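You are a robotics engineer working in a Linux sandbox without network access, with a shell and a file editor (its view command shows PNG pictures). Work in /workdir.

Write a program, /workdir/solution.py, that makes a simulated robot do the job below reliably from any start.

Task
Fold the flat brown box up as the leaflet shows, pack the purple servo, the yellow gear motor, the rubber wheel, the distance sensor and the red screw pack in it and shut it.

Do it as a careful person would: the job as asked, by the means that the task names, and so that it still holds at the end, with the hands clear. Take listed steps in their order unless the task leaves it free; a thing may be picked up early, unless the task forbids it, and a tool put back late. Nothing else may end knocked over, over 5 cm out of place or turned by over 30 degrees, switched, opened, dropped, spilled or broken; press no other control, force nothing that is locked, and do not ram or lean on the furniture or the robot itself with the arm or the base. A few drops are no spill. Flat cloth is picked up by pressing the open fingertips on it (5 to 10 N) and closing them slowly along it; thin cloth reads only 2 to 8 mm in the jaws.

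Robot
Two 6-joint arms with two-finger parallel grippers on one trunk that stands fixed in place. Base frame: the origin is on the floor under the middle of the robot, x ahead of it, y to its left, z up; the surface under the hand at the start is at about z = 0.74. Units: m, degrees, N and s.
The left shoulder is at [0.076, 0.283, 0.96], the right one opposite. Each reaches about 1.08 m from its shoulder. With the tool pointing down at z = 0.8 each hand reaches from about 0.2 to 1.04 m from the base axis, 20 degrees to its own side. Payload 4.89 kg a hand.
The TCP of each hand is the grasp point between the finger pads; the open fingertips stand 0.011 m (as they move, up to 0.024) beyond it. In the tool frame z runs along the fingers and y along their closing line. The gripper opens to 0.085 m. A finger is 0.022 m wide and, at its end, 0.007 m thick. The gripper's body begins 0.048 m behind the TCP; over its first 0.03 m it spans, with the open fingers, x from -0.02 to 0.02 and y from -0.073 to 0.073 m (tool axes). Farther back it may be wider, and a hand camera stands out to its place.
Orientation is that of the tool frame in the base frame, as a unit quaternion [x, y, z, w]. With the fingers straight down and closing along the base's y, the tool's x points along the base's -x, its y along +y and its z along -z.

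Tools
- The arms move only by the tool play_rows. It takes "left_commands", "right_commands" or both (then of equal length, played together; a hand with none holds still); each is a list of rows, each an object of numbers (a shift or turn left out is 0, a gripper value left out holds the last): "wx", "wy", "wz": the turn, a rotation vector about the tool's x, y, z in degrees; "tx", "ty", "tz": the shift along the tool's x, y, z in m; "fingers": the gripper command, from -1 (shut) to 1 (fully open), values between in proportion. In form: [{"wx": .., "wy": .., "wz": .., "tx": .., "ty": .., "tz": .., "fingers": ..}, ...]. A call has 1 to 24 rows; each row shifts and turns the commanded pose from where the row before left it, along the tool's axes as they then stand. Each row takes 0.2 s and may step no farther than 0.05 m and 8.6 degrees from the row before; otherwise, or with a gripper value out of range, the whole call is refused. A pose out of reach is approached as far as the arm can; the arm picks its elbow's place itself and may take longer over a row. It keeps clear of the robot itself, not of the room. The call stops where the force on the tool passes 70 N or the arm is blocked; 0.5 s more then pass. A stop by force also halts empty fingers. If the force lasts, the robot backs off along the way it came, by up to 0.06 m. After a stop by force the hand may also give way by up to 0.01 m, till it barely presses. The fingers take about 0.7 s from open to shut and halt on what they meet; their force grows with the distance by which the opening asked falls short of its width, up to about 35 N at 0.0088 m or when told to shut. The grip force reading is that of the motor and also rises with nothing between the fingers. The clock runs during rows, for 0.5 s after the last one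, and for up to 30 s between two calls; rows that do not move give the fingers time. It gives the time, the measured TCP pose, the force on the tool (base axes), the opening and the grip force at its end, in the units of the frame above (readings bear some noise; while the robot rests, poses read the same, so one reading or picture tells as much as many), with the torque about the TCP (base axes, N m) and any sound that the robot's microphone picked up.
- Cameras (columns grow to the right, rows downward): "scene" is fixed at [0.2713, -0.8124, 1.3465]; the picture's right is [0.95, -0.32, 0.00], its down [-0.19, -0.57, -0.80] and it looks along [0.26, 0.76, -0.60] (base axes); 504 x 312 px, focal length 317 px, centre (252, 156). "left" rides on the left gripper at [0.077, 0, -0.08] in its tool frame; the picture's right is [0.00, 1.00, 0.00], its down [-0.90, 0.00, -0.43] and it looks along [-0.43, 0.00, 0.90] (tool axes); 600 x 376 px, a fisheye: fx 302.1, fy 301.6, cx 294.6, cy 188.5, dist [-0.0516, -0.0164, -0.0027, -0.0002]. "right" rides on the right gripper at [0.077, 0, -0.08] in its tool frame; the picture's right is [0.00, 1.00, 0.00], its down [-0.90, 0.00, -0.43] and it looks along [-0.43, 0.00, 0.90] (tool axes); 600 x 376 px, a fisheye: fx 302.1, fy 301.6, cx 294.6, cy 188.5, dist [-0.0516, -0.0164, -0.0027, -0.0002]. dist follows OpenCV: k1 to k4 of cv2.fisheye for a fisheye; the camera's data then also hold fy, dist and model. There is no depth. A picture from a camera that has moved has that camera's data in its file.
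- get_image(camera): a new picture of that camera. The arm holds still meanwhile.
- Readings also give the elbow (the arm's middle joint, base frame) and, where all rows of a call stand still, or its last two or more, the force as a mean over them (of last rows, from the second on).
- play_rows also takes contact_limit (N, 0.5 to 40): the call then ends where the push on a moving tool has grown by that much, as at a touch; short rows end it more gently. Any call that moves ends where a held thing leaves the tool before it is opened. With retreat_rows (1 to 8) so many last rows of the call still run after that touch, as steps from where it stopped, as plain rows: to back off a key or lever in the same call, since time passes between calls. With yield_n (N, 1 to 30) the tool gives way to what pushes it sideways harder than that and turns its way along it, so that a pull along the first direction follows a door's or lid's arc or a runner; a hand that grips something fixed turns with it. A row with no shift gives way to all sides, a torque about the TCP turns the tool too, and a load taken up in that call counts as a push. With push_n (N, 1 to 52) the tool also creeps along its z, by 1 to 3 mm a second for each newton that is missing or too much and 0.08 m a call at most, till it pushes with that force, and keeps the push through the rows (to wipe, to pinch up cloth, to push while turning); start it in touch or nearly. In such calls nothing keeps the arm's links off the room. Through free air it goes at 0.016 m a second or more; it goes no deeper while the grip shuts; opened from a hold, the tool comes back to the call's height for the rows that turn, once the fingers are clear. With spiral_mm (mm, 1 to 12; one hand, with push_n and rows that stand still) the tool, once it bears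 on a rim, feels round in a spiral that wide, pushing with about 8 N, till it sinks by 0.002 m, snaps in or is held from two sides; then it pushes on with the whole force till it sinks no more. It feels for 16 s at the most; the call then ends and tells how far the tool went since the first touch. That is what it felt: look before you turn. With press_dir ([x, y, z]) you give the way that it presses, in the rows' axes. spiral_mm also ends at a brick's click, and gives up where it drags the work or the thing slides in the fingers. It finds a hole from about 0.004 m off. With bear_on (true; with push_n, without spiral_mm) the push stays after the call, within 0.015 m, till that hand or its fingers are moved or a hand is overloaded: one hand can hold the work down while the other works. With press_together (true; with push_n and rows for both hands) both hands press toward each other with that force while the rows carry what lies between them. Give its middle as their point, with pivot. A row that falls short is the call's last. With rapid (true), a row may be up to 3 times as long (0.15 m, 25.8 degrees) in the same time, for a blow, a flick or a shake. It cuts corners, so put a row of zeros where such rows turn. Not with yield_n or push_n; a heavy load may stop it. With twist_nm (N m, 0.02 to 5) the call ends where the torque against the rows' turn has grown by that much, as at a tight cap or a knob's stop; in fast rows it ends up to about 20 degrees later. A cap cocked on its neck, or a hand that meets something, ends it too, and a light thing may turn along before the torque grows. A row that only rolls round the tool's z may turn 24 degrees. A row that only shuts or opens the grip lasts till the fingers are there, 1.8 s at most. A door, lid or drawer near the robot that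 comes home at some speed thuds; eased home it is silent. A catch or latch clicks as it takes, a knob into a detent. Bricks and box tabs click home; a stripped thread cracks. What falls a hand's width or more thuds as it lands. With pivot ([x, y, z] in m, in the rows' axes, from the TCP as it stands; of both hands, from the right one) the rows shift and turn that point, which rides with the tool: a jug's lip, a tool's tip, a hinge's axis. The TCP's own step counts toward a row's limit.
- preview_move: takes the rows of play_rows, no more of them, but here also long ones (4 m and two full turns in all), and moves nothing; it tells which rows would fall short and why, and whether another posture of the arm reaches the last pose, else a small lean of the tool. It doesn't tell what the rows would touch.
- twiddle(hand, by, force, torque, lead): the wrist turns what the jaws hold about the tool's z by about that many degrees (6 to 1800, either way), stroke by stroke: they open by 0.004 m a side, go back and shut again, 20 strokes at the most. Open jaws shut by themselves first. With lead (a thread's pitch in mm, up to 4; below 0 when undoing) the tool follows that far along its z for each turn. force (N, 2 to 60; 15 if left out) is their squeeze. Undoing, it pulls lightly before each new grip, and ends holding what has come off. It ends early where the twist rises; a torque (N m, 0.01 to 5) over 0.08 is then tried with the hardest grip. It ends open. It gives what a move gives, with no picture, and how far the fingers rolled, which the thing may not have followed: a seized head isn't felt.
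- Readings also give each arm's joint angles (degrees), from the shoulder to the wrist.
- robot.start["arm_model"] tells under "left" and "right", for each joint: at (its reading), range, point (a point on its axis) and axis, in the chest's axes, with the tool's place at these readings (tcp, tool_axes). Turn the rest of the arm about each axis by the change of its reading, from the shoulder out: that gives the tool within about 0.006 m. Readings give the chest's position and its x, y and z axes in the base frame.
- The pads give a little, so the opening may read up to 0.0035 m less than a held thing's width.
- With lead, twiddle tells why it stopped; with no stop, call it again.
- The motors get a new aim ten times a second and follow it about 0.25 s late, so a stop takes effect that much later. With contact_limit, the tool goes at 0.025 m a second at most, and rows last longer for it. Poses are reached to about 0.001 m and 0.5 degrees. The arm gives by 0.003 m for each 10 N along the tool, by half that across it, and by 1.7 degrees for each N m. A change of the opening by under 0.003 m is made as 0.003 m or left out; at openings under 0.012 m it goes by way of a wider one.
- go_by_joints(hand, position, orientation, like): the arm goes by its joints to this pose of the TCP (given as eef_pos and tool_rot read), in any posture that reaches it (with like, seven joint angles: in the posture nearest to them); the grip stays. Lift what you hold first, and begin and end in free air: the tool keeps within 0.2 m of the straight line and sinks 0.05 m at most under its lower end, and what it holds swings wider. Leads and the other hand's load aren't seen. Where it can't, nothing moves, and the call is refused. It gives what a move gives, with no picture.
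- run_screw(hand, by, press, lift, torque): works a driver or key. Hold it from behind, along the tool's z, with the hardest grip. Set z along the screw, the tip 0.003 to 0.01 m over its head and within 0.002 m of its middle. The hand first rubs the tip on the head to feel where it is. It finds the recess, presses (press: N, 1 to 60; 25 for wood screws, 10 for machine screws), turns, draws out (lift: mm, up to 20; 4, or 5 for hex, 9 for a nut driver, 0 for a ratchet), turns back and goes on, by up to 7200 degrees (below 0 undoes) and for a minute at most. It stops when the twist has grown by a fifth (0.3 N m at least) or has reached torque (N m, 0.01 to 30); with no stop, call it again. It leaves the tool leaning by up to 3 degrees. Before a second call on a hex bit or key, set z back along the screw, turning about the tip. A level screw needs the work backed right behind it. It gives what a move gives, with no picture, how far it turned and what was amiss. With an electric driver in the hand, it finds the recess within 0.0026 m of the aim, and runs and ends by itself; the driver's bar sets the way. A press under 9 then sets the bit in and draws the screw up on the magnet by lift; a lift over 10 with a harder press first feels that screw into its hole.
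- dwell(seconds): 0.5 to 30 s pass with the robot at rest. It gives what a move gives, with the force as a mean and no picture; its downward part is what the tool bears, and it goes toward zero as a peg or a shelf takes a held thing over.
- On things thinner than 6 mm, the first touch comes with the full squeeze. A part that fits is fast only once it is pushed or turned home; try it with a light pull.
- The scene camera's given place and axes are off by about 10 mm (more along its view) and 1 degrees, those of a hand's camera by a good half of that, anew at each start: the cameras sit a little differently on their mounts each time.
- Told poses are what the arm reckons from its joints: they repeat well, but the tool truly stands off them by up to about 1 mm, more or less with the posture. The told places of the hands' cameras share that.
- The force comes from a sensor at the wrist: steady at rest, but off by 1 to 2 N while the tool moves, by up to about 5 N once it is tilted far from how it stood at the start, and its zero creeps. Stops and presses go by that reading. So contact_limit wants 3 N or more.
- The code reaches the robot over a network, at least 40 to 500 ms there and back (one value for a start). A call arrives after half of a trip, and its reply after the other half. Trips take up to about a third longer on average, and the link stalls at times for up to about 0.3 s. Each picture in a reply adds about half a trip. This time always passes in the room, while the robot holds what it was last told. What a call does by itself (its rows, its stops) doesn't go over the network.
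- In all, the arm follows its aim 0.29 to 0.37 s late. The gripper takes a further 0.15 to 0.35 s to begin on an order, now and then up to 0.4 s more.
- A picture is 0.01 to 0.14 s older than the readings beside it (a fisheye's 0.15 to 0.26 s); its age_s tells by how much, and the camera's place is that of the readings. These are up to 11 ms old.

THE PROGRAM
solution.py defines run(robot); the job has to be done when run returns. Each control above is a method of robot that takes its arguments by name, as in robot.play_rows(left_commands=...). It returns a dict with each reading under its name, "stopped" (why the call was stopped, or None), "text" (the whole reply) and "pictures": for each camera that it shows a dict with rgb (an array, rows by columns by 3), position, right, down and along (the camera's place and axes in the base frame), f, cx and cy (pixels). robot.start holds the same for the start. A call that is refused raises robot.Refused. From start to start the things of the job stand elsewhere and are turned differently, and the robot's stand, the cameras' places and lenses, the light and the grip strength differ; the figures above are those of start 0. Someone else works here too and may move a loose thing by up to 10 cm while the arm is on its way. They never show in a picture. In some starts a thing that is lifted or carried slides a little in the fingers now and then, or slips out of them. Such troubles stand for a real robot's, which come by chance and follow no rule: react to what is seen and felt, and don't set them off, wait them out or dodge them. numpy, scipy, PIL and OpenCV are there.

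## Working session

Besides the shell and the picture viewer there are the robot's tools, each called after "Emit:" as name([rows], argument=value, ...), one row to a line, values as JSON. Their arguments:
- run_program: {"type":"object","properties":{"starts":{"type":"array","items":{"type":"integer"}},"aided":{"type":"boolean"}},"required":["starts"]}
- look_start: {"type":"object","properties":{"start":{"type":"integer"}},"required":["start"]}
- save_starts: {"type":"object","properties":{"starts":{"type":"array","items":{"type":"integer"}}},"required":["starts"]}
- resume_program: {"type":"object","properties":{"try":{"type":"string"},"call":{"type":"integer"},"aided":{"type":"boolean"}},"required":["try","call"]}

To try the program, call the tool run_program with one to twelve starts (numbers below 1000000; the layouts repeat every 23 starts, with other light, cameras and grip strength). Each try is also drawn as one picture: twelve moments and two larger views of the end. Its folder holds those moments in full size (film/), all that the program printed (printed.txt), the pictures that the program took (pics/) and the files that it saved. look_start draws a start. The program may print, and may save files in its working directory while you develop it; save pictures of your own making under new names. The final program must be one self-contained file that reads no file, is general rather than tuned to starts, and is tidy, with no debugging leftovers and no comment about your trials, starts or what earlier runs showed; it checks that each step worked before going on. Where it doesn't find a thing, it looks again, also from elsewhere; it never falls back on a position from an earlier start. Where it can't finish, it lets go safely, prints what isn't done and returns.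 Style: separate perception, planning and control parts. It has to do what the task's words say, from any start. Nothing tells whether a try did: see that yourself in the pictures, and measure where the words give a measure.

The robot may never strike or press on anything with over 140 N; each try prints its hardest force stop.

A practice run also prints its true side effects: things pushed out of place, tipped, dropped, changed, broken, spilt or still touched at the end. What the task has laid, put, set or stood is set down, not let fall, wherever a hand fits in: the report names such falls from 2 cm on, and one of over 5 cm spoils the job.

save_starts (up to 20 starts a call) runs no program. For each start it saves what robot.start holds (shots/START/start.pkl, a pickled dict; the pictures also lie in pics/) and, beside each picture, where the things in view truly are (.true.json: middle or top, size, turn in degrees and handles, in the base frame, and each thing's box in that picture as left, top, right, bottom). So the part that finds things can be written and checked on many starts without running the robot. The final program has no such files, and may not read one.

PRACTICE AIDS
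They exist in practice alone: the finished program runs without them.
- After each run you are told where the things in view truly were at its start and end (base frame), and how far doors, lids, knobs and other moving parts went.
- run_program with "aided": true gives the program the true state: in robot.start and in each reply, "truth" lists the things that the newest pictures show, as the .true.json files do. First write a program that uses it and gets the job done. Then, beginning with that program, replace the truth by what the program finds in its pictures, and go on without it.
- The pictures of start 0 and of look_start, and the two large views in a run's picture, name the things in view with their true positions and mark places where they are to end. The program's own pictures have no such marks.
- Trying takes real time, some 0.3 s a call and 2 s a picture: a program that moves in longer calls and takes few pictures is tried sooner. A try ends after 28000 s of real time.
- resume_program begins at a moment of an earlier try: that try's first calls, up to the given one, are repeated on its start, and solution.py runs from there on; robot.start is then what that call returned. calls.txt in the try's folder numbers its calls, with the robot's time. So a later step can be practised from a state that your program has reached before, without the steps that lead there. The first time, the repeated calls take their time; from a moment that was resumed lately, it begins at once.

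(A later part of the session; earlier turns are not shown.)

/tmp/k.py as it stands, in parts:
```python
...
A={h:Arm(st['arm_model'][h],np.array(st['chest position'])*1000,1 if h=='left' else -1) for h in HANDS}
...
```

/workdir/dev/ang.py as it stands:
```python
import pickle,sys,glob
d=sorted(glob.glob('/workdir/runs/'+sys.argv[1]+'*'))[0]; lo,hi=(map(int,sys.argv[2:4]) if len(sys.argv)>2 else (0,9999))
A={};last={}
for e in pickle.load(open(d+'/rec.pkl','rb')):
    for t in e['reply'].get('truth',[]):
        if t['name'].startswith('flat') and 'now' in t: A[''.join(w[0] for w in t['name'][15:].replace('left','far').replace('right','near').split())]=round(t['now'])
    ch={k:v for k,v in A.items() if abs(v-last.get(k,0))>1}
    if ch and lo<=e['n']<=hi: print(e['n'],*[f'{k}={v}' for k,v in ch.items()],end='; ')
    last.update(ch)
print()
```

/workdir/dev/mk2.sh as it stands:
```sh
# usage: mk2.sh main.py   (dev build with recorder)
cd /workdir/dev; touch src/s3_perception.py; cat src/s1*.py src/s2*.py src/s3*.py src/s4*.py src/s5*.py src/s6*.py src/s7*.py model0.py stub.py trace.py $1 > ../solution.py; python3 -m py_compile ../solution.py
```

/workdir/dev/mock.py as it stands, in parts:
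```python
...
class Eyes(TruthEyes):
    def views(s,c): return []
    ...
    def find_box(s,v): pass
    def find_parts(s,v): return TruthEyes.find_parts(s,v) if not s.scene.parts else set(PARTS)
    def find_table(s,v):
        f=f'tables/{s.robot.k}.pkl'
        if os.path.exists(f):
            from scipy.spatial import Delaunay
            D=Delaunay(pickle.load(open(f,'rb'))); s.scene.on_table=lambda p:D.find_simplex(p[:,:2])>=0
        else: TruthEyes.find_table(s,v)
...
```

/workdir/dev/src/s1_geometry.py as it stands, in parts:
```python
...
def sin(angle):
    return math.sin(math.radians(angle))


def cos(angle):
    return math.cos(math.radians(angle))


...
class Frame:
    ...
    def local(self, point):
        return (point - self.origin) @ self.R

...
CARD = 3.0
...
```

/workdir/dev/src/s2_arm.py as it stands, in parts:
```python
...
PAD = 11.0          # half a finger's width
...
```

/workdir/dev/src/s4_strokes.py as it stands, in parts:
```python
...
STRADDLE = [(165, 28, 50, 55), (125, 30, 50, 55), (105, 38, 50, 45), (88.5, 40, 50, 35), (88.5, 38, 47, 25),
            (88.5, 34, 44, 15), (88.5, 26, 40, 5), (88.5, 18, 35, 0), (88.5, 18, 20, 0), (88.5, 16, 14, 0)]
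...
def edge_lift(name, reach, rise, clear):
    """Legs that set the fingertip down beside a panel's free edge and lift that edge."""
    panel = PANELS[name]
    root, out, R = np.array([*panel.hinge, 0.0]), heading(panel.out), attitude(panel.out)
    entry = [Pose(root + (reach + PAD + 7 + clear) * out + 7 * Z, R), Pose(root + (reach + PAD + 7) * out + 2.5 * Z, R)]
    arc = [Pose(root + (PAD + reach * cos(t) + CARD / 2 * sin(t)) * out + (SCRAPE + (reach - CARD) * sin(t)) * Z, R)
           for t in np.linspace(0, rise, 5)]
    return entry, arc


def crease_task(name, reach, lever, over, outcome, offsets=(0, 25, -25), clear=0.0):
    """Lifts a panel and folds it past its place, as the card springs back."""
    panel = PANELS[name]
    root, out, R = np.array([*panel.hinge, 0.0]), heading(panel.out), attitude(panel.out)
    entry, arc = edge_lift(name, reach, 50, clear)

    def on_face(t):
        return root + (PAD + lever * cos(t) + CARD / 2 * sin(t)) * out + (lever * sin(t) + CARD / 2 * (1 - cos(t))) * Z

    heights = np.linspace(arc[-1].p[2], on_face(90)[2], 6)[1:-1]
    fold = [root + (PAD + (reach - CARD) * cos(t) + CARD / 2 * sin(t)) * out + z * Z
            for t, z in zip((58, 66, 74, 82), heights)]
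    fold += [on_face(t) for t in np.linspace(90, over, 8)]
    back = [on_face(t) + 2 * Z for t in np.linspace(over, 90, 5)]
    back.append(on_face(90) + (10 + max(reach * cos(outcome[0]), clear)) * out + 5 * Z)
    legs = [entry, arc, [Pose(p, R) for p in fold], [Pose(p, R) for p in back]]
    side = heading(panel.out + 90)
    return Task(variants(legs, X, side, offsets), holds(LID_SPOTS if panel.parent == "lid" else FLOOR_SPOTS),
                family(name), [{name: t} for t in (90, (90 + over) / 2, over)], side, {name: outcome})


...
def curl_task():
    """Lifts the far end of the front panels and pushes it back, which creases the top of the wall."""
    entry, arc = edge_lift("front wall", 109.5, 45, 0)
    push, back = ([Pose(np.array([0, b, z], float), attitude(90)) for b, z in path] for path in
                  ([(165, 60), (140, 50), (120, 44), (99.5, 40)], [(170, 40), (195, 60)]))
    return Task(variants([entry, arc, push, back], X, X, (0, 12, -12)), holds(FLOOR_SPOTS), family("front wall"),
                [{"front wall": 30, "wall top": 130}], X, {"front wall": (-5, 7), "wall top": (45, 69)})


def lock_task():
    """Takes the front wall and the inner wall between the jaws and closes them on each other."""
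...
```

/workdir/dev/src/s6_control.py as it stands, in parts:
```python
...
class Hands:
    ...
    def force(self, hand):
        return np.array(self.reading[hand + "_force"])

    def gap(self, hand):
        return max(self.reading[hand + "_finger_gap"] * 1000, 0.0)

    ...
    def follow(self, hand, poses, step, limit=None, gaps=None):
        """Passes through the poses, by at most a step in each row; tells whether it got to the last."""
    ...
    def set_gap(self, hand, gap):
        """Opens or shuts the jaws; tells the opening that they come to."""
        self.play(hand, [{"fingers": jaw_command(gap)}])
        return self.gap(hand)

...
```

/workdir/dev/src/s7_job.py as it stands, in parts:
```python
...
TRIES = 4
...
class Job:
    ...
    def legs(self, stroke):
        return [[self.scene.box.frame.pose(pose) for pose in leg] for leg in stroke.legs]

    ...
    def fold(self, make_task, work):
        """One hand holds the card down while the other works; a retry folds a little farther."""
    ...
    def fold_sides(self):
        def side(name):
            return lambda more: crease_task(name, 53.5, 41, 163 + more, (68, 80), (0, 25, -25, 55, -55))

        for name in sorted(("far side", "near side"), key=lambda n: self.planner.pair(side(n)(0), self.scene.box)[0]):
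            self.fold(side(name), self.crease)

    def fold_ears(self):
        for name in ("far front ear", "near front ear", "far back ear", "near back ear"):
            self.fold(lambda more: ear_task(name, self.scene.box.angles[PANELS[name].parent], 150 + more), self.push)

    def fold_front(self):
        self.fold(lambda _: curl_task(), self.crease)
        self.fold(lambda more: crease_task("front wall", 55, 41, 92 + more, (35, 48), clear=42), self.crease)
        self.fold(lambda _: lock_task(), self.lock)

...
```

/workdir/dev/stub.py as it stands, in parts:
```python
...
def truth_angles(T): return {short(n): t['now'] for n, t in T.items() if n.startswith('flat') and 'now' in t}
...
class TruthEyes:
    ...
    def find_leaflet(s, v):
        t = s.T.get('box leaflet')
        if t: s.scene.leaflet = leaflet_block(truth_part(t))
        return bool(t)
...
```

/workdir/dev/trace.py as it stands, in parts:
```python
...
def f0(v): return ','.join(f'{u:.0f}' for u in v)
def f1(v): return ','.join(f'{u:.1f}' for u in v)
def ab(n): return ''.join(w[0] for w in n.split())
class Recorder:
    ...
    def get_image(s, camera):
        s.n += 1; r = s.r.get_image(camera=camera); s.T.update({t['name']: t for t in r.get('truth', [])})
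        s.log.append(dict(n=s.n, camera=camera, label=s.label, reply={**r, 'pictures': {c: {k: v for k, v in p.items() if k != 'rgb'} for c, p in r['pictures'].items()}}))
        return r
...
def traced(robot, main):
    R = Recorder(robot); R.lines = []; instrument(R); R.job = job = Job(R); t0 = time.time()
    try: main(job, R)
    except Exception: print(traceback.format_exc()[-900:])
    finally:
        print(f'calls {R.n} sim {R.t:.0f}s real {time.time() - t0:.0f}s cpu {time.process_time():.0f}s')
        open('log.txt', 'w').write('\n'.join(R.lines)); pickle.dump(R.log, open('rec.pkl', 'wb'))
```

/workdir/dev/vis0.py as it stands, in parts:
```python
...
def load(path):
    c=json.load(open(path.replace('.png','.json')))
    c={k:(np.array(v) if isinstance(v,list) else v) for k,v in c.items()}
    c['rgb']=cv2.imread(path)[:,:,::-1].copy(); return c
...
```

```bash
cd /workdir/dev; ls ../runs | tail -5; python3 ang.py 039 155 400; awk '{print}' ../runs/039_start0/log.txt | sed -n '/#159/,$p' | cut -c1-150 | head -130
```

```text
035_start0
036_start0
037_start0
038_start0
039_start0
157 nbe=76 ns=70; 188 fw=7; 217 fs=71 iw=9 wt=62 fw=9; 238 wt=49 fw=47; 257 wt=63 fw=50 ns=76; 264 fs=76; 307 iw=13; 
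#159 274s nbe=76 @427,-109,-7.7
  160 l 6r -0.3,213.6,130.5 F -0,-0,-0 g0.0 
  161 r 13r -0.6,-50.2,129.5 F -0,-0,-0 g0.0 
 plan wt l at 0,214,7 z0.0,0.0,-1.0 aid 0,-50 z-0.4,0.0,-0.9
  165 r 4r -0.1,-50.4,62.4 F -0,-0,0 g0.0 
  166 r 7r 0.2,-50.3,14.4 F -0,-1,-0 g0.0 
  167 r 10rP 0.6,-50.1,6.8 F -9,-4,44 g0.0 
  168 l 4r -0.8,214.2,62.0 F -0,-0,0 g0.0 
  169 l 8r -0.7,214.6,6.8 F -0,-0,0 g0.0 
  170 l 2r -0.6,214.5,2.5 F -0,-0,0 g0.0 
  171 l 5r 0.2,213.9,0.1 F -0,1,4 g0.0 
  172 l 14rP 0.2,183.5,73.8 F -1,0,-0 g0.0 
#172 slip
  173 l 3r -0.5,213.9,73.4 F -0,-0,-0 g0.0 
  174 l 11r -0.3,214.1,2.8 F -0,0,0 g0.0 
  175 l 5r 0.3,214.1,0.0 F -2,1,5 g0.0 
  176 l 14rP 0.6,183.7,73.6 F 0,0,-1 g0.0 
#176 slip
  177 l 3r -0.8,214.0,73.9 F -0,-0,0 g0.0 
  178 l 11r 0.3,214.0,3.3 F -0,0,0 g0.0 
  179 l 5r 0.7,213.9,0.1 F -2,1,4 g0.0 
  180 l 14rP 0.7,182.6,74.2 F -1,0,-0 g0.0 
#180 slip
  181 l 3r -0.6,214.1,73.6 F -0,-0,0 g0.0 
  182 l 11r 0.5,214.4,2.1 F -0,-0,0 g0.0 
  183 l 5r 0.8,214.2,0.2 F -1,1,3 g0.0 
  184 l 14rP 0.6,182.1,73.5 F -1,0,-0 g0.0 
#184 slip
  185 l 3r -1.1,213.9,73.7 F -0,-0,0 g0.0 
#185 TROUBLE the edge slips off the fingertip
  186 l 4r -0.3,213.9,130.0 F -0,0,-1 g0.0 
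  187 r 13r -3.6,-51.9,129.6 F 0,0,-0 g0.0 
  189 l 17r -47.8,306.3,329.4 F -1,-0,-0 g0.0 
  190 r 24r 27.1,-262.1,307.3 F -0,0,0 g0.0 
  191 r 4r 31.5,-289.1,329.7 F -0,0,-0 g0.0 
  194 l 6r 100.7,244.4,330.2 F -1,0,-0 g0.0 
  195 r 6r 150.8,-130.8,329.7 F -1,-0,0 g0.0 
  198 l 13r 0.7,213.1,129.6 F -0,0,-0 g0.0 
  199 r 24r 30.0,-66.8,170.7 F 0,-0,0 g0.0 
  200 r 7r -0.1,-50.7,130.7 F -0,-1,0 g0.0 
 plan wt l at 0,214,7 z0.0,0.0,-1.0 aid 0,-50 z-0.4,0.0,-0.9
  204 r 4r -0.2,-49.6,61.7 F 0,-0,0 g0.0 
  205 r 7r -0.1,-49.6,13.5 F 0,0,0 g0.0 
  206 r 10rP 0.5,-49.4,6.7 F -9,-4,45 g0.0 
  207 l 4r -0.6,214.0,61.9 F -0,0,0 g0.0 
  208 l 8r 0.3,213.2,7.0 F -1,0,0 g0.0 
  209 l 2r -0.2,213.3,2.4 F -1,0,0 g0.0 
  210 l 5r -0.4,213.1,0.1 F -2,1,4 g0.0 
  211 l 14rP -0.3,179.6,73.6 F -1,3,-0 g0.0 
  212 l 12r -0.7,100.6,41.1 F -1,2,2 g0.0 
  213 l 13r -0.7,196.0,60.0 F -1,-0,-0 g0.0 
  214 l 4r -0.7,195.7,130.4 F -1,0,-1 g0.0 
  215 r 4r 0.1,-49.5,17.3 F 0,0,-0 g0.0 
  216 r 6r -0.1,-49.8,130.3 F -0,-0,-0 g0.0 
#219 396s fw=9 wt=62 @429,-109,-7.3
  220 l 3r 0.7,201.4,130.2 F -0,-0,-1 g0.0 
  221 r 13r 0.2,0.5,129.9 F -0,-1,-0 g0.0 
 plan fw l at 0,202,7 z0.0,0.0,-1.0 aid 0,0 z0.0,0.4,-0.9
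  225 r 4r 0.4,-0.2,62.2 F -0,-1,0 g0.0 
  226 r 7r 0.2,-0.2,13.5 F -0,-1,0 g0.0 
  227 r 10rP 0.3,-0.2,6.8 F -9,-2,46 g0.0 
  228 l 4r -1.3,201.9,61.7 F -0,0,-0 g0.0 
  229 l 8r -0.2,202.4,6.4 F -1,1,0 g0.0 
  230 l 7r -0.4,159.9,1.4 F -1,1,-0 g0.0 
  231 l 5r 0.1,159.9,0.2 F -1,1,6 g0.0 
  232 l 14rP 0.1,132.7,37.0 F -1,3,-2 g0.0 
  233 l 13r 0.1,99.5,42.2 F -2,4,1 g0.0 
  234 l 12r -0.0,154.5,46.9 F -1,-0,-1 g0.0 
  235 l 5r -0.2,154.8,129.5 F -0,0,-1 g0.0 
  236 r 4r 0.7,0.1,15.2 F -1,-0,-1 g0.0 
  237 r 6r -0.2,-0.3,130.3 F 0,-0,-1 g0.0 
#240 432s fw=47 @430,-109,-7.4
  241 l 17r 0.1,148.1,129.7 F -2,5,1 g0.0 
  242 r 7r 0.5,-49.5,130.4 F -1,0,0 g0.0 
  243 l 1r 0.0,148.1,129.8 F -2,5,1 g50.3 
 plan fw l at -0,148,47 z-0.0,-0.8,-0.6 aid 0,-50 z0.3,0.3,-0.9
  247 r 4r -0.6,-50.5,62.1 F -1,-0,0 g0.0 
  248 r 7r -0.2,-50.3,13.8 F -1,-0,0 g0.0 
  249 r 10rP -0.1,-50.3,6.9 F -4,-2,45 g0.0 
  250 l 4r -0.5,148.1,61.9 F -1,5,1 g50.3 
  251 l 3r -0.1,148.0,46.6 F -2,5,1 g50.3 
  252 l 24r 0.9,64.7,53.1 F -3,9,6 g39.1 stopped in row 23 (left hand): the force on the tool changed by as much as was asked; the 
#252 TROUBLE the left hand is blocked
  253 l 1r 0.9,65.7,54.4 F -1,2,1 g54.7 
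  254 l 20r -0.3,145.6,125.9 F -2,5,0 g54.7 
  255 l 2r -0.1,145.2,129.5 F -2,5,0 g54.7 
  256 r 13r -0.0,-49.3,129.6 F -1,0,-0 g0.0 
  258 l 11r -48.6,306.1,329.9 F -1,0,-1 g54.7 
  259 r 9r 26.5,-289.8,330.1 F -0,0,-0 g0.0 
  262 l 6r 99.5,244.1,328.3 F -1,1,-0 g54.7 
  263 r 6r 148.3,-133.7,328.9 F -0,-0,0 g0.0 
  266 l 11r 0.1,147.2,131.6 F -2,5,1 g54.7 
  267 r 17r 0.2,-49.3,130.5 F 0,-1,-1 g0.0 
  268 l 1r -0.0,147.3,131.4 F -2,5,1 g49.6 
 plan fw l at -0,148,47 z-0.0,-0.8,-0.6 aid 0,-50 z-0.3,0.3,-0.9
  272 r 4r 0.4,-50.5,61.5 F -0,-1,-0 g0.0 
  273 r 7r 0.3,-50.6,13.3 F 0,-0,0 g0.0 
  274 r 10rP 0.5,-50.6,6.9 F -9,-2,46 g0.0 
  275 l 4r -1.3,147.5,62.3 F -2,5,1 g49.6 
  276 l 3r -1.1,148.3,46.4 F -2,5,1 g49.6 
  277 l 24r -0.1,66.1,51.5 F -2,4,6 g39.1 stopped in row 23 (left hand): the force on the tool changed by as much as was asked; the 
#277 TROUBLE the left hand is blocked
  278 l 1r 0.6,66.4,53.1 F -1,2,1 g54.4 
  279 l 20r -0.2,146.3,127.5 F -2,5,0 g54.4 
  280 l 2r 0.0,146.2,130.0 F -2,5,0 g54.4 
  281 r 13r -3.5,-49.3,131.8 F -0,-0,-1 g0.0 
  283 l 11r -48.1,305.2,329.9 F -0,0,-0 g54.4 
  284 r 21r 25.0,-290.1,329.3 F -0,0,-0 g0.0 
  287 l 6r 99.6,243.6,329.0 F -1,0,-1 g54.4 
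  288 r 6r 148.3,-133.9,330.9 F -1,0,-0 g0.0 
  291 l 11r -0.2,146.7,131.0 F -2,5,1 g54.4 
  292 r 17r -0.0,-50.0,130.5 F 0,-0,-0 g0.0 
  293 l 1r -0.3,146.8,131.0 F -2,5,1 g50.3 
 plan fw l at -0,148,47 z-0.0,-0.8,-0.6 aid 0,-50 z-0.3,0.3,-0.9
  297 r 4r -0.1,-49.8,60.8 F -1,-1,-0 g0.0 
  298 r 7r 0.3,-49.9,13.0 F -0,-1,0 g0.0 
  299 r 10rP 0.6,-49.9,6.7 F -11,-2,44 g0.0 
  300 l 4r -0.1,148.0,62.4 F -2,5,1 g50.3 
  301 l 3r 0.8,147.7,46.6 F -2,5,1 g50.3 
  302 l 24r 1.7,65.4,52.6 F -3,10,6 g39.1 stopped in row 23 (left hand): the force on the tool changed by as much as was asked; the 
#302 TROUBLE the left hand is blocked
  303 l 1r 2.0,66.5,53.7 F -0,2,1 g54.1 
  304 l 20r -0.1,143.9,127.3 F -2,5,0 g54.1 
  305 l 2r -0.5,143.9,130.1 F -1,5,0 g54.1 
  306 r 13r -5.1,-50.5,131.3 F -0,-0,-1 g0.0 
  308 l 11r -47.2,306.4,329.8 F -1,-0,-1 g54.1 
  309 r 21r 23.6,-289.6,331.0 F -1,1,-1 g0.0 
  312 l 6r 98.5,242.2,330.5 F -1,0,-1 g54.1 
  313 r 6r 147.6,-134.0,329.9 F -0,-0,-0 g0.0 
  316 l 11r 0.1,148.1,129.5 F -1,5,1 g54.1 
```

```bash
cd /workdir/dev; cat e11.py; cat e9.py; cat e10.py; ls ../runs/039_start0 ../runs/039_start0/pics | head -30
```

```text
def run(robot):
    s = Lab(robot); h = 'left'
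    s.refit(); K = ('fw', 'wt', 'iw', 'ls', 'rs', 'lfe', 'rfe')
    s.go(h, [0, 205, 6], attitude(90)); s.path(h, [[0, 160, 6]], step=10)
    s.fold(h, (0, 86.5), 90, 55, attitude(90), 92, pre=3, n=6, step=20)
    s.path(h, [[0, 170, 42], [0, 190, 130]], step=20); s.pic(h, 'open', K)
    s.grip(h, 85)
    s.strad(h, [(165, 28, 85, 35)], first=True)
    for st in ([(125, 30, 85, 35), (105, 38, 85, 35), (88.5, 40, 85, 35)], [(88.5, 40, g, 35) for g in (78, 71, 64, 57, 50)], [(88.5, 38, 47, 25)], [(88.5, 34, 44, 15)],
               [(88.5, 26, 40, 5)], [(88.5, 18, g, 0) for g in (35, 30, 25, 20)], [(88.5, 16, 14, 0)]):
        s.strad(h, st, step=6, rest=2, tag='s'); s.pic('right', '', K)
    s.grip(h, 0); s.show(h, f'shut {s.H.gap(h):.1f}'); s.pic('right', '', K)
    s.grip(h, 30); s.path(h, [s.aim(h) + Z * 110]); s.pic(h, 'end')
def run(robot):
    s = Lab(robot); h = 'left'
    for k in HANDS: s.H.set_gap(k, 0)
    s.hold('right', (-45, -25), attitude(270, 22, 235), 45)
    s.fold(h, (86.5, -10), 0, 53.5, attitude(0), 163, n=6, step=20)
    s.go(h, [60, 160, 130], attitude(90))
    s.hold('right', (30, -30), attitude(270, 22, 290), 45)
    s.fold(h, (-86.5, -10), 180, 53.5, attitude(180), 163, n=6, step=20)
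    s.go(h, [-60, 160, 130], attitude(90))
    s.hold('right', (0, -45), attitude(270, 22, 270), 45)
    s.refit()
    s.ear(h, -1, 1, attitude(90, 10, 90), final=140, z=14)
    s.ear(h, 1, 1, attitude(90, 10, 90), final=140, z=14)
    s.pic()
def run(robot):
    s = Lab(robot); h = 'left'
    s.path(h, [s.aim(h) * [1, 1, 0] + Z * 130]); s.refit()
    R = attitude(90); L = 109.5
    s.lift(h, (0, 86.5), 90, L, R, pre=4.5, first=45, need=1.5)
    s.pic(h)
    s.path(h, [[0, 165, 60], [0, 140, 50], [0, 120, 44], [0, 99.5, 40]], step=8, rest=2, tag='up'); s.pic(h); s.pic('right')
    s.path(h, [[0, 170, 40], [0, 200, 60], [0, 200, 130]], step=20); s.pic(h)
../runs/039_start0:
calls.txt
film
film.png
log.txt
pics
printed.txt
rec.pkl
solution.py

../runs/039_start0/pics:
000_left.json
000_left.png
000_right.json
000_right.png
000_scene.json
000_scene.png
006_scene.json
006_scene.png
009_left.json
009_left.png
010_right.json
010_right.png
014_left.json
014_left.png
015_right.json
015_right.png
019_left.json
019_left.png
020_right.json
```

```bash
cd /workdir/dev; grep -n "^ *25[0-3]" ../runs/039_start0/calls.txt | cut -c1-400; grep "^  252" ../runs/039_start0/log.txt; ls ../runs/039_start0/film; cat mont.py; grep -n "def strad" -A14 exp.py; grep -n "def lift" -A25 exp.py
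```

```text
250:250 449.6 s play_rows
251:251 451.1 s play_rows
252:252 456.6 s play_rows
253:253 458.7 s play_rows
  252 l 24r 0.9,64.7,53.1 F -3,9,6 g39.1 stopped in row 23 (left hand): the force on the tool changed by as much as was asked; the 
00_0s.png
01_52s.png
02_86s.png
03_136s.png
04_197s.png
05_240s.png
06_339s.png
07_401s.png
08_467s.png
09_527s.png
10_583s.png
11_658s.png
import sys
from PIL import Image, ImageDraw
def mont(files, out, cols=3, scale=1.0, rot=False):
    ims=[Image.open(f).convert('RGB') for f in files]
    if rot: ims=[i.rotate(180) for i in ims]
    ims=[i.resize((int(i.width*scale),int(i.height*scale)),Image.LANCZOS) for i in ims]
    w=max(i.width for i in ims);h=max(i.height for i in ims)
    W=Image.new('RGB',(w*min(cols,len(ims)),h*((len(ims)+cols-1)//cols)))
    for k,i in enumerate(ims):
        W.paste(i,((k%cols)*w,(k//cols)*h)); ImageDraw.Draw(W).text(((k%cols)*w+3,(k//cols)*h+3),files[k].split('/')[-1],fill=(255,255,0))
    W.save(out)
if __name__=='__main__':
    mont(sys.argv[4:], '/tmp/m.png', int(sys.argv[1]), float(sys.argv[2]), sys.argv[3]=='r')
93:    def strad(s, h, states, cam=180, a=0, tag=None, first=False, **kw):
94-        P = []
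95-        for b, z, g, lam in states:
96-            u = np.array([0, -cos(lam), sin(lam)]); f = np.array([0, -sin(lam), -cos(lam)])
97-            P.append((np.array([a, b, z]) + u * g / 2 + f * shortening(g), attitude(cam, lam, 90)))
98-        if first: return s.go(h, *P[0], top=170)
99-        s.H.follow(h, [s.F.pose(*p) for p in P], gaps=[q[2] for q in states], **kw)
100-        s.show(h, f'{tag} gap {s.H.gap(h):.1f} {s.H.reading[h + "_grasp_force"]:.0f}N')
101-    def prev(s, legs, full=False):
102-        """legs: list of (hand, p, R) in box frame"""
103-        import time
104-        last = dict(s.H.aim); rows = {h: [] for h in HANDS}
105-        for h, p, R in legs:
106-            e = s.F.pose(p, R); a = last[h]
107-            d = a.R.T @ ((e.p - TIP * e.R[:, 2]) - (a.p - TIP * a.R[:, 2])) / 1000
82:    def lift(s, h, hinge, out, L, R, pre=6.5, first=50, n=6, tries=4, need=2.0, sag=0.9):
83-        o = heading(out); c = np.array([*hinge, 0.])
84-        def edge(t, pre, dz): return c + o * (10.5 + (L - pre) * cos(t) + 1.5 * sin(t)) + Z * (dz + (L - pre * sag) * sin(t))
85-        s.go(h, c + o * (L + 17) + Z * 6, R)
86-        for k in range(tries):
87-            s.path(h, [c + o * (L + 15) + Z * 0.5], step=8)
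88-            s.path(h, [c + o * (L + 10) + Z * 0.3, edge(0, pre, -2.5)], step=2.5, rest=1)
89-            s.path(h, [edge(t, pre if t < 25 else pre - (t - 25) * 0.12, -2.5) for t in np.linspace(0, first, n)[1:]], step=30, rest=2, tag='lift')
90-            if np.linalg.norm(s.force(h)) > need: return True
91-            s.path(h, [c + o * (L + 22) + Z * s.aim(h)[2], c + o * (L + 20) + Z * 6])
92-        return False
93-    def strad(s, h, states, cam=180, a=0, tag=None, first=False, **kw):
94-        P = []
95-        for b, z, g, lam in states:
96-            u = np.array([0, -cos(lam), sin(lam)]); f = np.array([0, -sin(lam), -cos(lam)])
97-            P.append((np.array([a, b, z]) + u * g / 2 + f * shortening(g), attitude(cam, lam, 90)))
98-        if first: return s.go(h, *P[0], top=170)
99-        s.H.follow(h, [s.F.pose(*p) for p in P], gaps=[q[2] for q in states], **kw)
100-        s.show(h, f'{tag} gap {s.H.gap(h):.1f} {s.H.reading[h + "_grasp_force"]:.0f}N')
101-    def prev(s, legs, full=False):
102-        """legs: list of (hand, p, R) in box frame"""
103-        import time
104-        last = dict(s.H.aim); rows = {h: [] for h in HANDS}
105-        for h, p, R in legs:
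106-            e = s.F.pose(p, R); a = last[h]
107-            d = a.R.T @ ((e.p - TIP * e.R[:, 2]) - (a.p - TIP * a.R[:, 2])) / 1000
```

```bash
cd /workdir/dev; cat ../runs/019_start0/printed.txt | cut -c1-200 | head -60
```

```text
frame 426.2,-109.8,-8.0 5
lift l -1.6,133.7,38.8 F -0.9,3.1,-1.8
over l -1.3,98.5,42.5 F -0.9,4.2,1.4
   max wt=58 fw=91 iw=1 rfe=101 lfe=103 rs=81 ls=80 rbe=-28 lbe=-24
   free wt=58 iw=1 fw=66 rfe=84 lfe=84 rs=81 ls=80 rbe=-28 lbe=-24
   open rs=81 ls=80 iw=1 wt=58 rfe=79 lfe=78 fw=48
s gap 85.3 1N l -1.0,47.1,52.6 F -1.2,6.6,0.2
    iw=1 wt=58 fw=86 rfe=94 lfe=95 rs=81 ls=79
s gap 62.9 30N l -1.0,69.8,50.3 F -0.7,10.7,0.5
    iw=2 wt=77 fw=73 rfe=86 lfe=86 rs=82 ls=82
s gap 60.9 31N l -0.9,68.9,45.4 F -2.4,10.6,3.5
    iw=9 wt=80 fw=74 rfe=88 lfe=89 rs=84 ls=83
s gap 58.8 33N l -0.8,68.6,40.4 F -3.3,7.6,10.8
    iw=11 wt=88 fw=74 rfe=90 lfe=92 rs=87 ls=87
s gap 57.5 29N l -0.7,68.9,32.1 F -2.7,2.2,15.5
    iw=29 wt=83 fw=77 lfe=92 rs=90 ls=90
s gap 20.4 2N l -0.8,80.0,17.9 F -0.3,1.8,0.0 stopped in row 7 (left hand): the held thing left the tool; 
    iw=93 wt=71 fw=89 lfe=90 rs=88 ls=88
s gap 16.3 8N l -0.8,81.7,18.2 F -1.8,3.2,4.7
    iw=94 wt=76 fw=89 lfe=90 rs=88 ls=88
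shut 9.2 l -0.6,84.9,18.2 F -3.8,11.3,5.8
    iw=110 wt=70 fw=90 lfe=90 rs=88 ls=88
   end wt=80 rs=89 ls=89 rbe=-28 lbe=-24 iw=99 fw=90 lfe=90
```

```bash
cd /workdir/dev; cat >> trace.py <<'EOF'
def init_truth(job, R):
    e = TruthEyes(R, None, job.scene); e.views(('scene', 'left', 'right')); e.find_box(); e.find_leaflet(0); e.find_table(0); e.find_parts(0)
    if Eyes is TruthEyes: job.eyes = e
def show(job, R, h, tag='', keys=None, cam='scene'):
    R.get_image(camera=cam); A = truth_angles(R.T); F = job.scene.box.frame
    print(tag, f1(F.local(job.hands.pose(h).p)), 'F', f0(job.hands.force(h) @ F.R), f"g{job.hands.gap(h):.1f}/{job.hands.reading[h + '_grasp_force']:.0f}N", *[f'{ab(n)}={v:.0f}' for n, v in A.items() if not keys or ab(n) in keys.split()])
EOF
cat > m_x.py <<'EOF'
Eyes = TruthEyes
def main(job, R):
    init_truth(job, R); H = job.hands
    def lock(hand, legs, task):
        gaps = [g for _, _, g, _ in STRADDLE]
        for k, pose in enumerate(legs[1]):
            H.trail[hand] += [pose]
            ok = H.follow(hand, [pose], 6.0, None, gaps[k:k + 2])
            show(job, R, hand, f'{k} {ok}', 'fw wt iw fs ns ffe nfe', 'right')
            if not ok and k < 5: break
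        print(H.set_gap(hand, 0)); show(job, R, hand, 'shut', 'fw wt iw fs ns ffe nfe', 'right'); H.set_gap(hand, 30)
    global TRIES; TRIES = 1
    job.fold(lambda _: lock_task(), lock)
def run(robot): traced(robot, main)
EOF
sh mk2.sh m_x.py
```

```text
(no output)
```

Emit:
resume_program(try="039_start0", call=240, aided=true)

```text
start 0: the program ran to its end; ended at 447 s after 13 calls; force stops 0; side effects: none; picture: runs/040_start0/film.png
truly, at the start (base frame, m): flat brown box middle [0.423, -0.108, 0.741], turned 172.0 degrees; purple servo middle [0.495, 0.162, 0.75], turned 114.0 degrees; flat brown box inside top [0.423, -0.11, 0.743], turned 172.0 degrees; yellow gear motor middle [0.727, 0.214, 0.749], turned 131.0 degrees; rubber wheel middle [0.597, 0.21, 0.749], turned 67.0 degrees; distance sensor middle [0.707, 0.032, 0.749], turned -121.0 degrees; red screw pack middle [0.629, -0.004, 0.749], turned 67.0 degrees; box leaflet middle [0.817, -0.257, 0.873], turned -87.0 degrees; flat brown box left back ear middle [0.519, -0.235, 0.741], turned to 0.0 degrees (shut 90.0, open 0.0); flat brown box left side middle [0.535, -0.124, 0.741], turned to -0.0 degrees (shut 90.0, open 0.0); flat brown box left lid wing middle [0.494, -0.345, 0.741], turned to 0.0 degrees (shut 90.0, open 0.0); flat brown box left front ear middle [0.551, -0.013, 0.741], turned to -0.0 degrees (shut 90.0, open 0.0); flat brown box back wall middle [0.407, -0.221, 0.741], turned to -0.0 degrees (shut 90.0, open 0.0); flat brown box lid middle [0.392, -0.327, 0.741], turned to 0.0 degrees (shut 90.0, open 0.0); flat brown box inner wall middle [0.447, 0.063, 0.741], turned to -0.0 degrees (shut 90.0, open 0.0); flat brown box lid flap middle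 [0.378, -0.43, 0.741], turned to 0.0 degrees (shut 90.0, open 0.0)
truly, at the end (base frame, m): flat brown box middle [0.43, -0.109, 0.742], turned 173.0 degrees; purple servo middle [0.495, 0.162, 0.75], turned 114.0 degrees; flat brown box inside top [0.43, -0.111, 0.743], turned 173.0 degrees; yellow gear motor middle [0.727, 0.214, 0.749], turned 131.0 degrees; rubber wheel middle [0.597, 0.21, 0.749], turned 67.0 degrees; distance sensor middle [0.707, 0.032, 0.749], turned -121.0 degrees; red screw pack middle [0.629, -0.004, 0.749], turned 67.0 degrees; flat brown box inner wall middle [0.445, 0.005, 0.812], turned to 8.0 degrees (shut 90.0, open 0.0); flat brown box left back ear middle [0.487, -0.208, 0.776], turned to 76.1 degrees (shut 90.0, open 0.0); flat brown box wall top middle [0.446, 0.012, 0.784], turned to 49.1 degrees (shut 90.0, open 0.0); flat brown box left front ear middle [0.51, -0.028, 0.776], turned to 74.9 degrees (shut 90.0, open 0.0); flat brown box left side middle [0.525, -0.121, 0.767], turned to 70.5 degrees (shut 90.0, open 0.0); flat brown box left lid wing middle [0.504, -0.345, 0.742], turned to 0.0 degrees (shut 90.0, open 0.0); box leaflet middle [0.817, -0.257, 0.873], turned -87.0 degrees; flat brown box front wall middle [0.443, -0.005, 0.761], turned to 47.0 degrees (shut 90.0, open 0.0); flat brown box back wall middle [0.416, -0.222, 0.742], turned to -0.0 degrees (shut 90.0, open 0.0)
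truly, parts that move: flat brown box left back ear turns from 90 (shut) to 0 (open) degrees: 0 at the start, -25.8 to 148.2 on the way, 76.1 at the end; flat brown box left side turns from 90 (shut) to 0 (open) degrees: -0 at the start, -0 to 146.8 on the way, 70.5 at the end; flat brown box left lid wing turns from 90 (shut) to 0 (open) degrees: 0 at the start, 0 to 0 on the way, 0 at the end; flat brown box left front ear turns from 90 (shut) to 0 (open) degrees: -0 at the start, -25.8 to 145.6 on the way, 74.9 at the end; flat brown box back wall turns from 90 (shut) to 0 (open) degrees: -0 at the start, -0 to 0.4 on the way, -0 at the end; flat brown box lid turns from 90 (shut) to 0 (open) degrees: 0 at the start, -0.1 to 0 on the way, 0 at the end; flat brown box inner wall turns from 90 (shut) to 0 (open) degrees: -0 at the start, -0.9 to 17.7 on the way, 8 at the end; flat brown box lid flap turns from 90 (shut) to 0 (open) degrees: 0 at the start, 0 to 0 on the way, 0 at the end
#3 TROUBLE the arms have no room for it
#13 TROUBLE the arms have no room for it
Traceback (most recent call last):
  File "solution.py", line 1240, in traced
    try: main(job, R)
         ~~~~^^^^^^^^
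  File "solution.py", line 1263, in main
    job.fold(lambda _: lock_task(), lock)
    ~~~~~~~~^^^^^^^^^^^^^^^^^^^^^^^^^^^^^
  File "solution.py", line 994, in fold
    self.persist(step)
    ~~~~~~~~~~~~^^^^^^
  File "solution.py", line 914, in persist
    raise Trouble(reason)
<run_path>.Trouble: the arms have no room for it

calls 13 sim 446s real 14s cpu 1s
```

```bash
cd /workdir/dev; cat > prior.py <<'EOF'
import pickle,sys,glob
d=sorted(glob.glob('/workdir/runs/'+sys.argv[1]+'*'))[0]; hi=int(sys.argv[2]) if len(sys.argv)>2 else 99999
T={}
for e in pickle.load(open(d+'/rec.pkl','rb')):
    if e['n']<=hi: T.update({t['name']:t for t in e['reply'].get('truth',[])})
open('/workdir/dev/prior_t.py','w').write('PRIOR = '+repr(T)+'\n')
EOF
python3 prior.py 039 240; sed -i 's/stub.py trace.py/stub.py prior_t.py trace.py/' mk2.sh
sed -i "s/e = TruthEyes(R, None, job.scene); e.views/e = TruthEyes(R, None, job.scene); e.T.update(PRIOR); R.T.update(PRIOR); e.views/" trace.py; sh mk2.sh m_x.py
```

```text
(no output)
```

Emit:
resume_program(try="039_start0", call=240, aided=true)

```text
start 0: the program ran to its end; ended at 497 s after 47 calls; force stops 0; side effects: none; picture: runs/041_start0/film.png
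truly, at the start (base frame, m): flat brown box middle [0.423, -0.108, 0.741], turned 172.0 degrees; purple servo middle [0.495, 0.162, 0.75], turned 114.0 degrees; flat brown box inside top [0.423, -0.11, 0.743], turned 172.0 degrees; yellow gear motor middle [0.727, 0.214, 0.749], turned 131.0 degrees; rubber wheel middle [0.597, 0.21, 0.749], turned 67.0 degrees; distance sensor middle [0.707, 0.032, 0.749], turned -121.0 degrees; red screw pack middle [0.629, -0.004, 0.749], turned 67.0 degrees; box leaflet middle [0.817, -0.257, 0.873], turned -87.0 degrees; flat brown box left back ear middle [0.519, -0.235, 0.741], turned to 0.0 degrees (shut 90.0, open 0.0); flat brown box left side middle [0.535, -0.124, 0.741], turned to -0.0 degrees (shut 90.0, open 0.0); flat brown box left lid wing middle [0.494, -0.345, 0.741], turned to 0.0 degrees (shut 90.0, open 0.0); flat brown box left front ear middle [0.551, -0.013, 0.741], turned to -0.0 degrees (shut 90.0, open 0.0); flat brown box back wall middle [0.407, -0.221, 0.741], turned to -0.0 degrees (shut 90.0, open 0.0); flat brown box lid middle [0.392, -0.327, 0.741], turned to 0.0 degrees (shut 90.0, open 0.0); flat brown box inner wall middle [0.447, 0.063, 0.741], turned to -0.0 degrees (shut 90.0, open 0.0); flat brown box lid flap middle [0.378, -0.43, 0.741], turned to 0.0 degrees (shut 90.0, open 0.0)
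truly, at the end (base frame, m): flat brown box middle [0.43, -0.11, 0.741], turned 173.0 degrees; purple servo middle [0.495, 0.162, 0.75], turned 114.0 degrees; flat brown box inside top [0.43, -0.111, 0.743], turned 173.0 degrees; yellow gear motor middle [0.727, 0.214, 0.749], turned 131.0 degrees; rubber wheel middle [0.597, 0.21, 0.749], turned 67.0 degrees; distance sensor middle [0.707, 0.032, 0.749], turned -121.0 degrees; red screw pack middle [0.629, -0.004, 0.749], turned 67.0 degrees; flat brown box left back ear middle [0.484, -0.207, 0.774], turned to 76.0 degrees (shut 90.0, open 0.0); flat brown box inner wall middle [0.443, -0.012, 0.809], turned to 17.2 degrees (shut 90.0, open 0.0); flat brown box wall top middle [0.445, 0.007, 0.787], turned to 63.2 degrees (shut 90.0, open 0.0); flat brown box left side middle [0.522, -0.121, 0.767], turned to 76.4 degrees (shut 90.0, open 0.0); flat brown box left front ear middle [0.506, -0.029, 0.774], turned to 77.2 degrees (shut 90.0, open 0.0); flat brown box left lid wing middle [0.504, -0.345, 0.742], turned to 0.0 degrees (shut 90.0, open 0.0); box leaflet middle [0.817, -0.257, 0.873], turned -87.0 degrees; flat brown box front wall middle [0.443, -0.007, 0.763], turned to 52.3 degrees (shut 90.0, open 0.0); flat brown box back wall middle [0.416, -0.222, 0.742], turned to 0.3 degrees (shut 90.0, open 0.0)
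truly, parts that move: flat brown box left back ear turns from 90 (shut) to 0 (open) degrees: 0 at the start, 0 to 76.1 on the way, 76 at the end; flat brown box left side turns from 90 (shut) to 0 (open) degrees: -0 at the start, -0 to 76.5 on the way, 76.4 at the end; flat brown box left lid wing turns from 90 (shut) to 0 (open) degrees: 0 at the start, 0 to 0 on the way, 0 at the end; flat brown box left front ear turns from 90 (shut) to 0 (open) degrees: -0 at the start, -0 to 131.2 on the way, 77.2 at the end; flat brown box back wall turns from 90 (shut) to 0 (open) degrees: -0 at the start, -0 to 0.6 on the way, 0.3 at the end; flat brown box lid turns from 90 (shut) to 0 (open) degrees: 0 at the start, -0.4 to 0 on the way, -0.4 at the end; flat brown box inner wall turns from 90 (shut) to 0 (open) degrees: -0 at the start, -0 to 33.5 on the way, 17.2 at the end; flat brown box lid flap turns from 90 (shut) to 0 (open) degrees: 0 at the start, 0 to 0 on the way, 0 at the end
0 True -1.3,108.2,49.2 F -1,6,1 g50.3/0N fs=70 fw=0 iw=8 wt=65 fw=57 ffe=76 ns=71 nfe=76
1 True -1.0,85.3,54.4 F -1,5,1 g50.3/1N fs=70 fw=0 iw=9 wt=67 fw=72 ffe=92 ns=70 nfe=91
2 True -0.6,66.7,52.9 F -1,5,2 g50.3/0N fs=70 fw=0 iw=10 wt=66 fw=87 ffe=114 ns=74 nfe=114
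3 True -0.7,64.1,50.2 F -2,-0,9 g49.0/5N fs=70 fw=0 iw=14 wt=65 fw=92 ffe=124 ns=78 nfe=124
4 True -0.6,63.0,49.6 F -5,-3,25 g47.3/10N fs=70 fw=0 iw=20 wt=64 fw=94 ffe=131 ns=82 nfe=131
5 True -0.2,61.3,51.1 F -12,-4,55 g46.2/21N fs=70 fw=0 iw=34 wt=55 fw=94 ffe=131 ns=83 nfe=131
6 True 0.2,72.3,22.8 F 0,6,13 g46.2/14N fs=70 fw=0 iw=22 wt=72 fw=90 ffe=119 ns=87 nfe=119
7 True 0.2,76.7,22.8 F 1,-2,11 g44.5/15N fs=70 fw=0 iw=27 wt=73 fw=86 ffe=114 ns=88 nfe=114
8 True 0.2,78.6,22.6 F -2,-4,15 g44.5/15N fs=70 fw=0 iw=29 wt=73 fw=83 ffe=111 ns=88 nfe=111
44.5
shut -0.0,79.9,22.2 F 1,1,13 g44.5/15N fs=70 fw=0 iw=29 wt=75 fw=82 ffe=109 ns=89 nfe=109
  36 l 6r -0.9,81.6,80.2 F -1,1,-1 g31.3 stopped in row 3 (left hand): the held thing left the tool; the comma
#36 TROUBLE the left hand did not arrive
#47 TROUBLE the left hand did not arrive
Traceback (most recent call last):
  File "solution.py", line 1241, in traced
    try: main(job, R)
         ~~~~^^^^^^^^
  File "solution.py", line 1264, in main
    job.fold(lambda _: lock_task(), lock)
    ~~~~~~~~^^^^^^^^^^^^^^^^^^^^^^^^^^^^^
  File "solution.py", line 994, in fold
    self.persist(step)
    ~~~~~~~~~~~~^^^^^^
  File "solution.py", line 914, in persist
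    raise Trouble(reason)
<run_path>.Trouble: the left hand did not arrive

calls 47 sim 497s real 68s cpu 1s
```

```bash
cd /workdir/dev; python3 ang.py 039 0 160; sed -n '1,/#159/p' ../runs/039_start0/log.txt | cut -c1-100 | sed -n '14,100p'
```

```text
58 fbe=-12 fs=76 ffe=-12; 85 nbe=-14 ns=76 nfe=-14; 103 fs=71 ffe=75; 121 ns=73 nfe=76; 139 fbe=76 fs=69; 157 nbe=76 ns=70; 
  25 l 17r -104.6,579.2,330.5 F -0,-0,-0 g0.0 
  26 r 21r 0.3,-149.7,170.3 F 0,-0,0 g0.0 
  29 r 13r 0.6,-99.8,170.5 F -0,-0,-0 g0.0 
  32 r 16r 0.6,0.1,170.6 F 0,-1,-0 g0.0 
  35 r 15r -50.3,-0.3,130.3 F 0,0,0 g0.0 
  36 l 24r 81.0,169.8,190.2 F -0,-0,-0 g0.0 
  37 l 11r 158.1,-0.5,131.8 F -1,0,-0 g0.0 
 plan fs l at 158,0,7 z0.0,0.0,-1.0 aid -50,0 z0.4,-0.0,-0.9
  41 r 4r -49.7,-0.1,62.2 F -1,0,1 g0.0 
  42 r 7r -49.8,0.0,13.8 F -0,0,1 g0.0 
  43 r 10rP -49.4,0.4,6.7 F -3,-6,45 g0.0 
  44 l 4r 157.7,-0.6,61.9 F -1,0,-0 g0.0 
  45 l 8r 158.5,0.8,7.0 F -0,-0,0 g0.0 
  46 l 2r 158.4,0.3,1.8 F -0,-0,0 g0.0 
  47 l 5r 158.5,-0.1,0.3 F -1,1,6 g0.0 
  48 l 14rP 133.8,0.7,36.9 F -0,0,-1 g0.0 
#48 slip
  49 l 3r 157.1,-1.1,36.0 F -1,-0,-0 g0.0 
  50 l 6r 158.0,0.2,3.2 F -0,-0,0 g0.0 
  51 l 5r 158.1,0.1,0.1 F -1,0,2 g0.0 
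  52 l 14rP 129.4,0.9,37.0 F 4,-0,-2 g0.0 
  53 l 13r 63.7,0.1,24.9 F 8,2,18 g0.0 
  54 l 13r 129.5,-0.3,47.7 F -1,0,-0 g0.0 
  55 l 5r 130.3,-0.7,130.0 F -1,0,-0 g0.0 
  56 r 4r -49.4,0.2,16.0 F -1,-0,-0 g0.0 
  57 r 6r -48.7,-0.1,130.0 F -1,0,-0 g0.0 
#60 101s fs=76 @423,-108,-7.8
  61 l 5r 49.7,-0.2,129.9 F 0,1,0 g0.0 
  62 r 7r -158.6,0.9,130.0 F 0,0,-0 g0.0 
 plan ns r at -158,0,7 z0.0,0.0,-1.0 aid 50,0 z-0.4,0.0,-0.9
  66 l 4r 50.4,0.5,61.6 F 0,0,1 g0.0 
  67 l 7r 50.2,0.6,13.1 F -0,0,1 g0.0 
  68 l 10rP 50.7,0.2,7.3 F -11,6,44 g0.0 
  69 r 4r -157.5,-0.0,62.0 F -0,0,0 g0.0 
  70 r 8r -157.8,-0.3,6.9 F 0,0,0 g0.0 
  71 r 2r -157.5,-0.3,2.1 F -0,0,0 g0.0 
  72 r 5r -157.4,-0.1,-1.4 F -0,-0,0 g0.0 
  73 r 2r -157.1,-0.5,0.0 F -0,-0,0 g0.0 
  74 r 14rP -130.7,-0.7,38.2 F -0,0,-1 g0.0 
#74 slip
  75 r 3r -158.0,0.1,37.0 F -0,0,0 g0.0 
  76 r 6r -157.7,0.5,2.7 F -1,0,-0 g0.0 
  77 r 5r -158.1,0.3,-1.4 F -0,0,0 g0.0 
  78 r 2r -158.0,0.2,-0.1 F -0,0,-1 g0.0 
  79 r 14rP -128.8,0.0,37.4 F -4,0,-2 g0.0 
  80 r 13r -60.4,0.5,23.7 F -9,-3,19 g0.0 
  81 r 13r -128.7,0.2,48.2 F -0,0,-0 g0.0 
  82 r 5r -129.7,0.8,131.0 F -0,0,0 g0.0 
  83 l 4r 50.2,0.1,12.7 F -0,1,-0 g0.0 
  84 l 6r 49.9,0.3,130.7 F 0,1,0 g0.0 
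#87 147s ns=76 @426,-109,-7.8
  88 l 13r 128.8,106.3,130.2 F -0,-0,-0 g0.0 
  89 r 9r 0.2,-0.6,129.2 F -1,-0,0 g0.0 
 plan ffe l at 128,106,26 z0.0,0.0,-1.0 aid 0,0 z0.3,0.3,-0.9
  93 r 4r 0.2,-0.5,61.9 F -0,-0,0 g0.0 
  94 r 7r 0.3,-0.3,13.4 F -1,0,0 g0.0 
  95 r 10rP 0.6,-0.3,6.8 F -4,-3,46 g0.0 
  96 l 4r 127.6,105.9,62.9 F -0,-0,-0 g0.0 
  97 l 6r 127.5,106.4,26.6 F -0,-0,0 g0.0 
  98 l 16r 59.7,57.3,26.5 F -1,0,0 g0.0 
  99 l 15r 76.4,121.6,27.0 F -1,-0,-0 g0.0 
  100 l 6r 75.7,121.6,130.7 F -0,-0,-1 g0.0 
  101 r 4r -0.1,0.1,15.2 F -0,-0,-1 g0.0 
  102 r 6r -0.4,-0.2,129.8 F -0,-0,-0 g0.0 
#105 178s ffe=75 @426,-109,-7.7
  106 l 7r -127.9,106.8,129.9 F 0,-0,-0 g0.0 
  107 r 15r -0.4,-25.0,129.9 F 0,-0,-0 g0.0 
 plan nfe l at -128,106,26 z0.0,0.0,-1.0 aid 0,-25 z-0.3,0.3,-0.9
  111 r 4r 0.1,-24.9,62.2 F 0,-1,0 g0.0 
  112 r 7r 0.1,-24.9,13.5 F 0,-1,0 g0.0 
  113 r 10rP 0.6,-24.6,6.6 F -8,-3,46 g0.0 
  114 l 4r -129.5,106.6,62.3 F -0,0,-0 g0.0 
  115 l 6r -129.4,106.7,26.0 F -1,-0,-0 g0.0 
  116 l 16r -60.8,57.4,25.4 F -0,0,0 g0.0 
  117 l 15r -77.0,122.1,26.3 F -0,-0,-0 g0.0 
  118 l 6r -77.4,122.3,130.4 F -0,-0,-0 g0.0 
  119 r 4r -0.3,-24.2,16.4 F -0,-0,-0 g0.0 
  120 r 6r -0.1,-24.6,130.5 F 0,-0,-1 g0.0 
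#123 209s nfe=76 @426,-109,-7.7
  124 l 9r -0.1,29.2,129.4 F -1,2,-0 g0.0 
  125 r 9r 131.4,-105.8,130.3 F -1,0,0 g0.0 
 plan fbe r at 131,-106,26 z0.0,0.0,-1.0 aid 0,30 z0.3,-0.3,-0.9
  129 l 4r 0.3,30.5,61.9 F -1,1,-0 g0.0 
  130 l 7r 0.1,30.0,13.0 F -1,1,-0 g0.0 
  131 l 10rP 1.0,29.4,7.3 F -6,6,45 g0.0 
  132 r 4r 131.4,-106.3,62.0 F -0,0,0 g0.0 
  133 r 6r 131.2,-106.3,26.4 F -0,0,0 g0.0 
```

```bash
cd /workdir/dev
python3 - <<'EOF'
import re
p='/workdir/dev/src/s4_strokes.py'; s=open(p).read()
s=s.replace("""    entry, arc = edge_lift(name, reach, 50, clear)
""","""    entry, arc = edge_lift(name, reach, 64, clear)
""")
s=s.replace("""    heights = np.linspace(arc[-1].p[2], on_face(90)[2], 6)[1:-1]
    fold = [root + (PAD + (reach - CARD) * cos(t) + CARD / 2 * sin(t)) * out + z * Z
            for t, z in zip((58, 66, 74, 82), heights)]
    fold += [on_face(t) for t in np.linspace(90, over, 8)]
""","""    fold = [on_face(t) for t in np.linspace(90, over, 8)]
""")
s=s.replace("for t in np.linspace(0, rise, 5)]","for t in np.linspace(0, rise, 6)]")
s=s.replace('edge_lift("front wall", 109.5, 45, 0)','edge_lift("front wall", 109.5, 54, 0)').replace("([(165, 60), (140, 50), (120, 44), (99.5, 40)]","([(140, 55), (120, 44), (99.5, 40)]")
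open(p,'w').write(s)
p='/workdir/dev/src/s7_job.py'; s=open(p).read()
s=s.replace("41, 163 + more, (68, 80)","41, 178 + more, (68, 80)")
open(p,'w').write(s)
EOF
cat > m_x.py <<'EOF'
Eyes = TruthEyes
def main(job, R):
    init_truth(job, R); H = job.hands
    global TRIES; TRIES = 2
    job.fold_sides(); job.fold_ears(); job.fold_front()
def run(robot): traced(robot, main)
EOF
python3 prior.py 039 35; sh mk2.sh m_x.py
```

```text
(no output)
```

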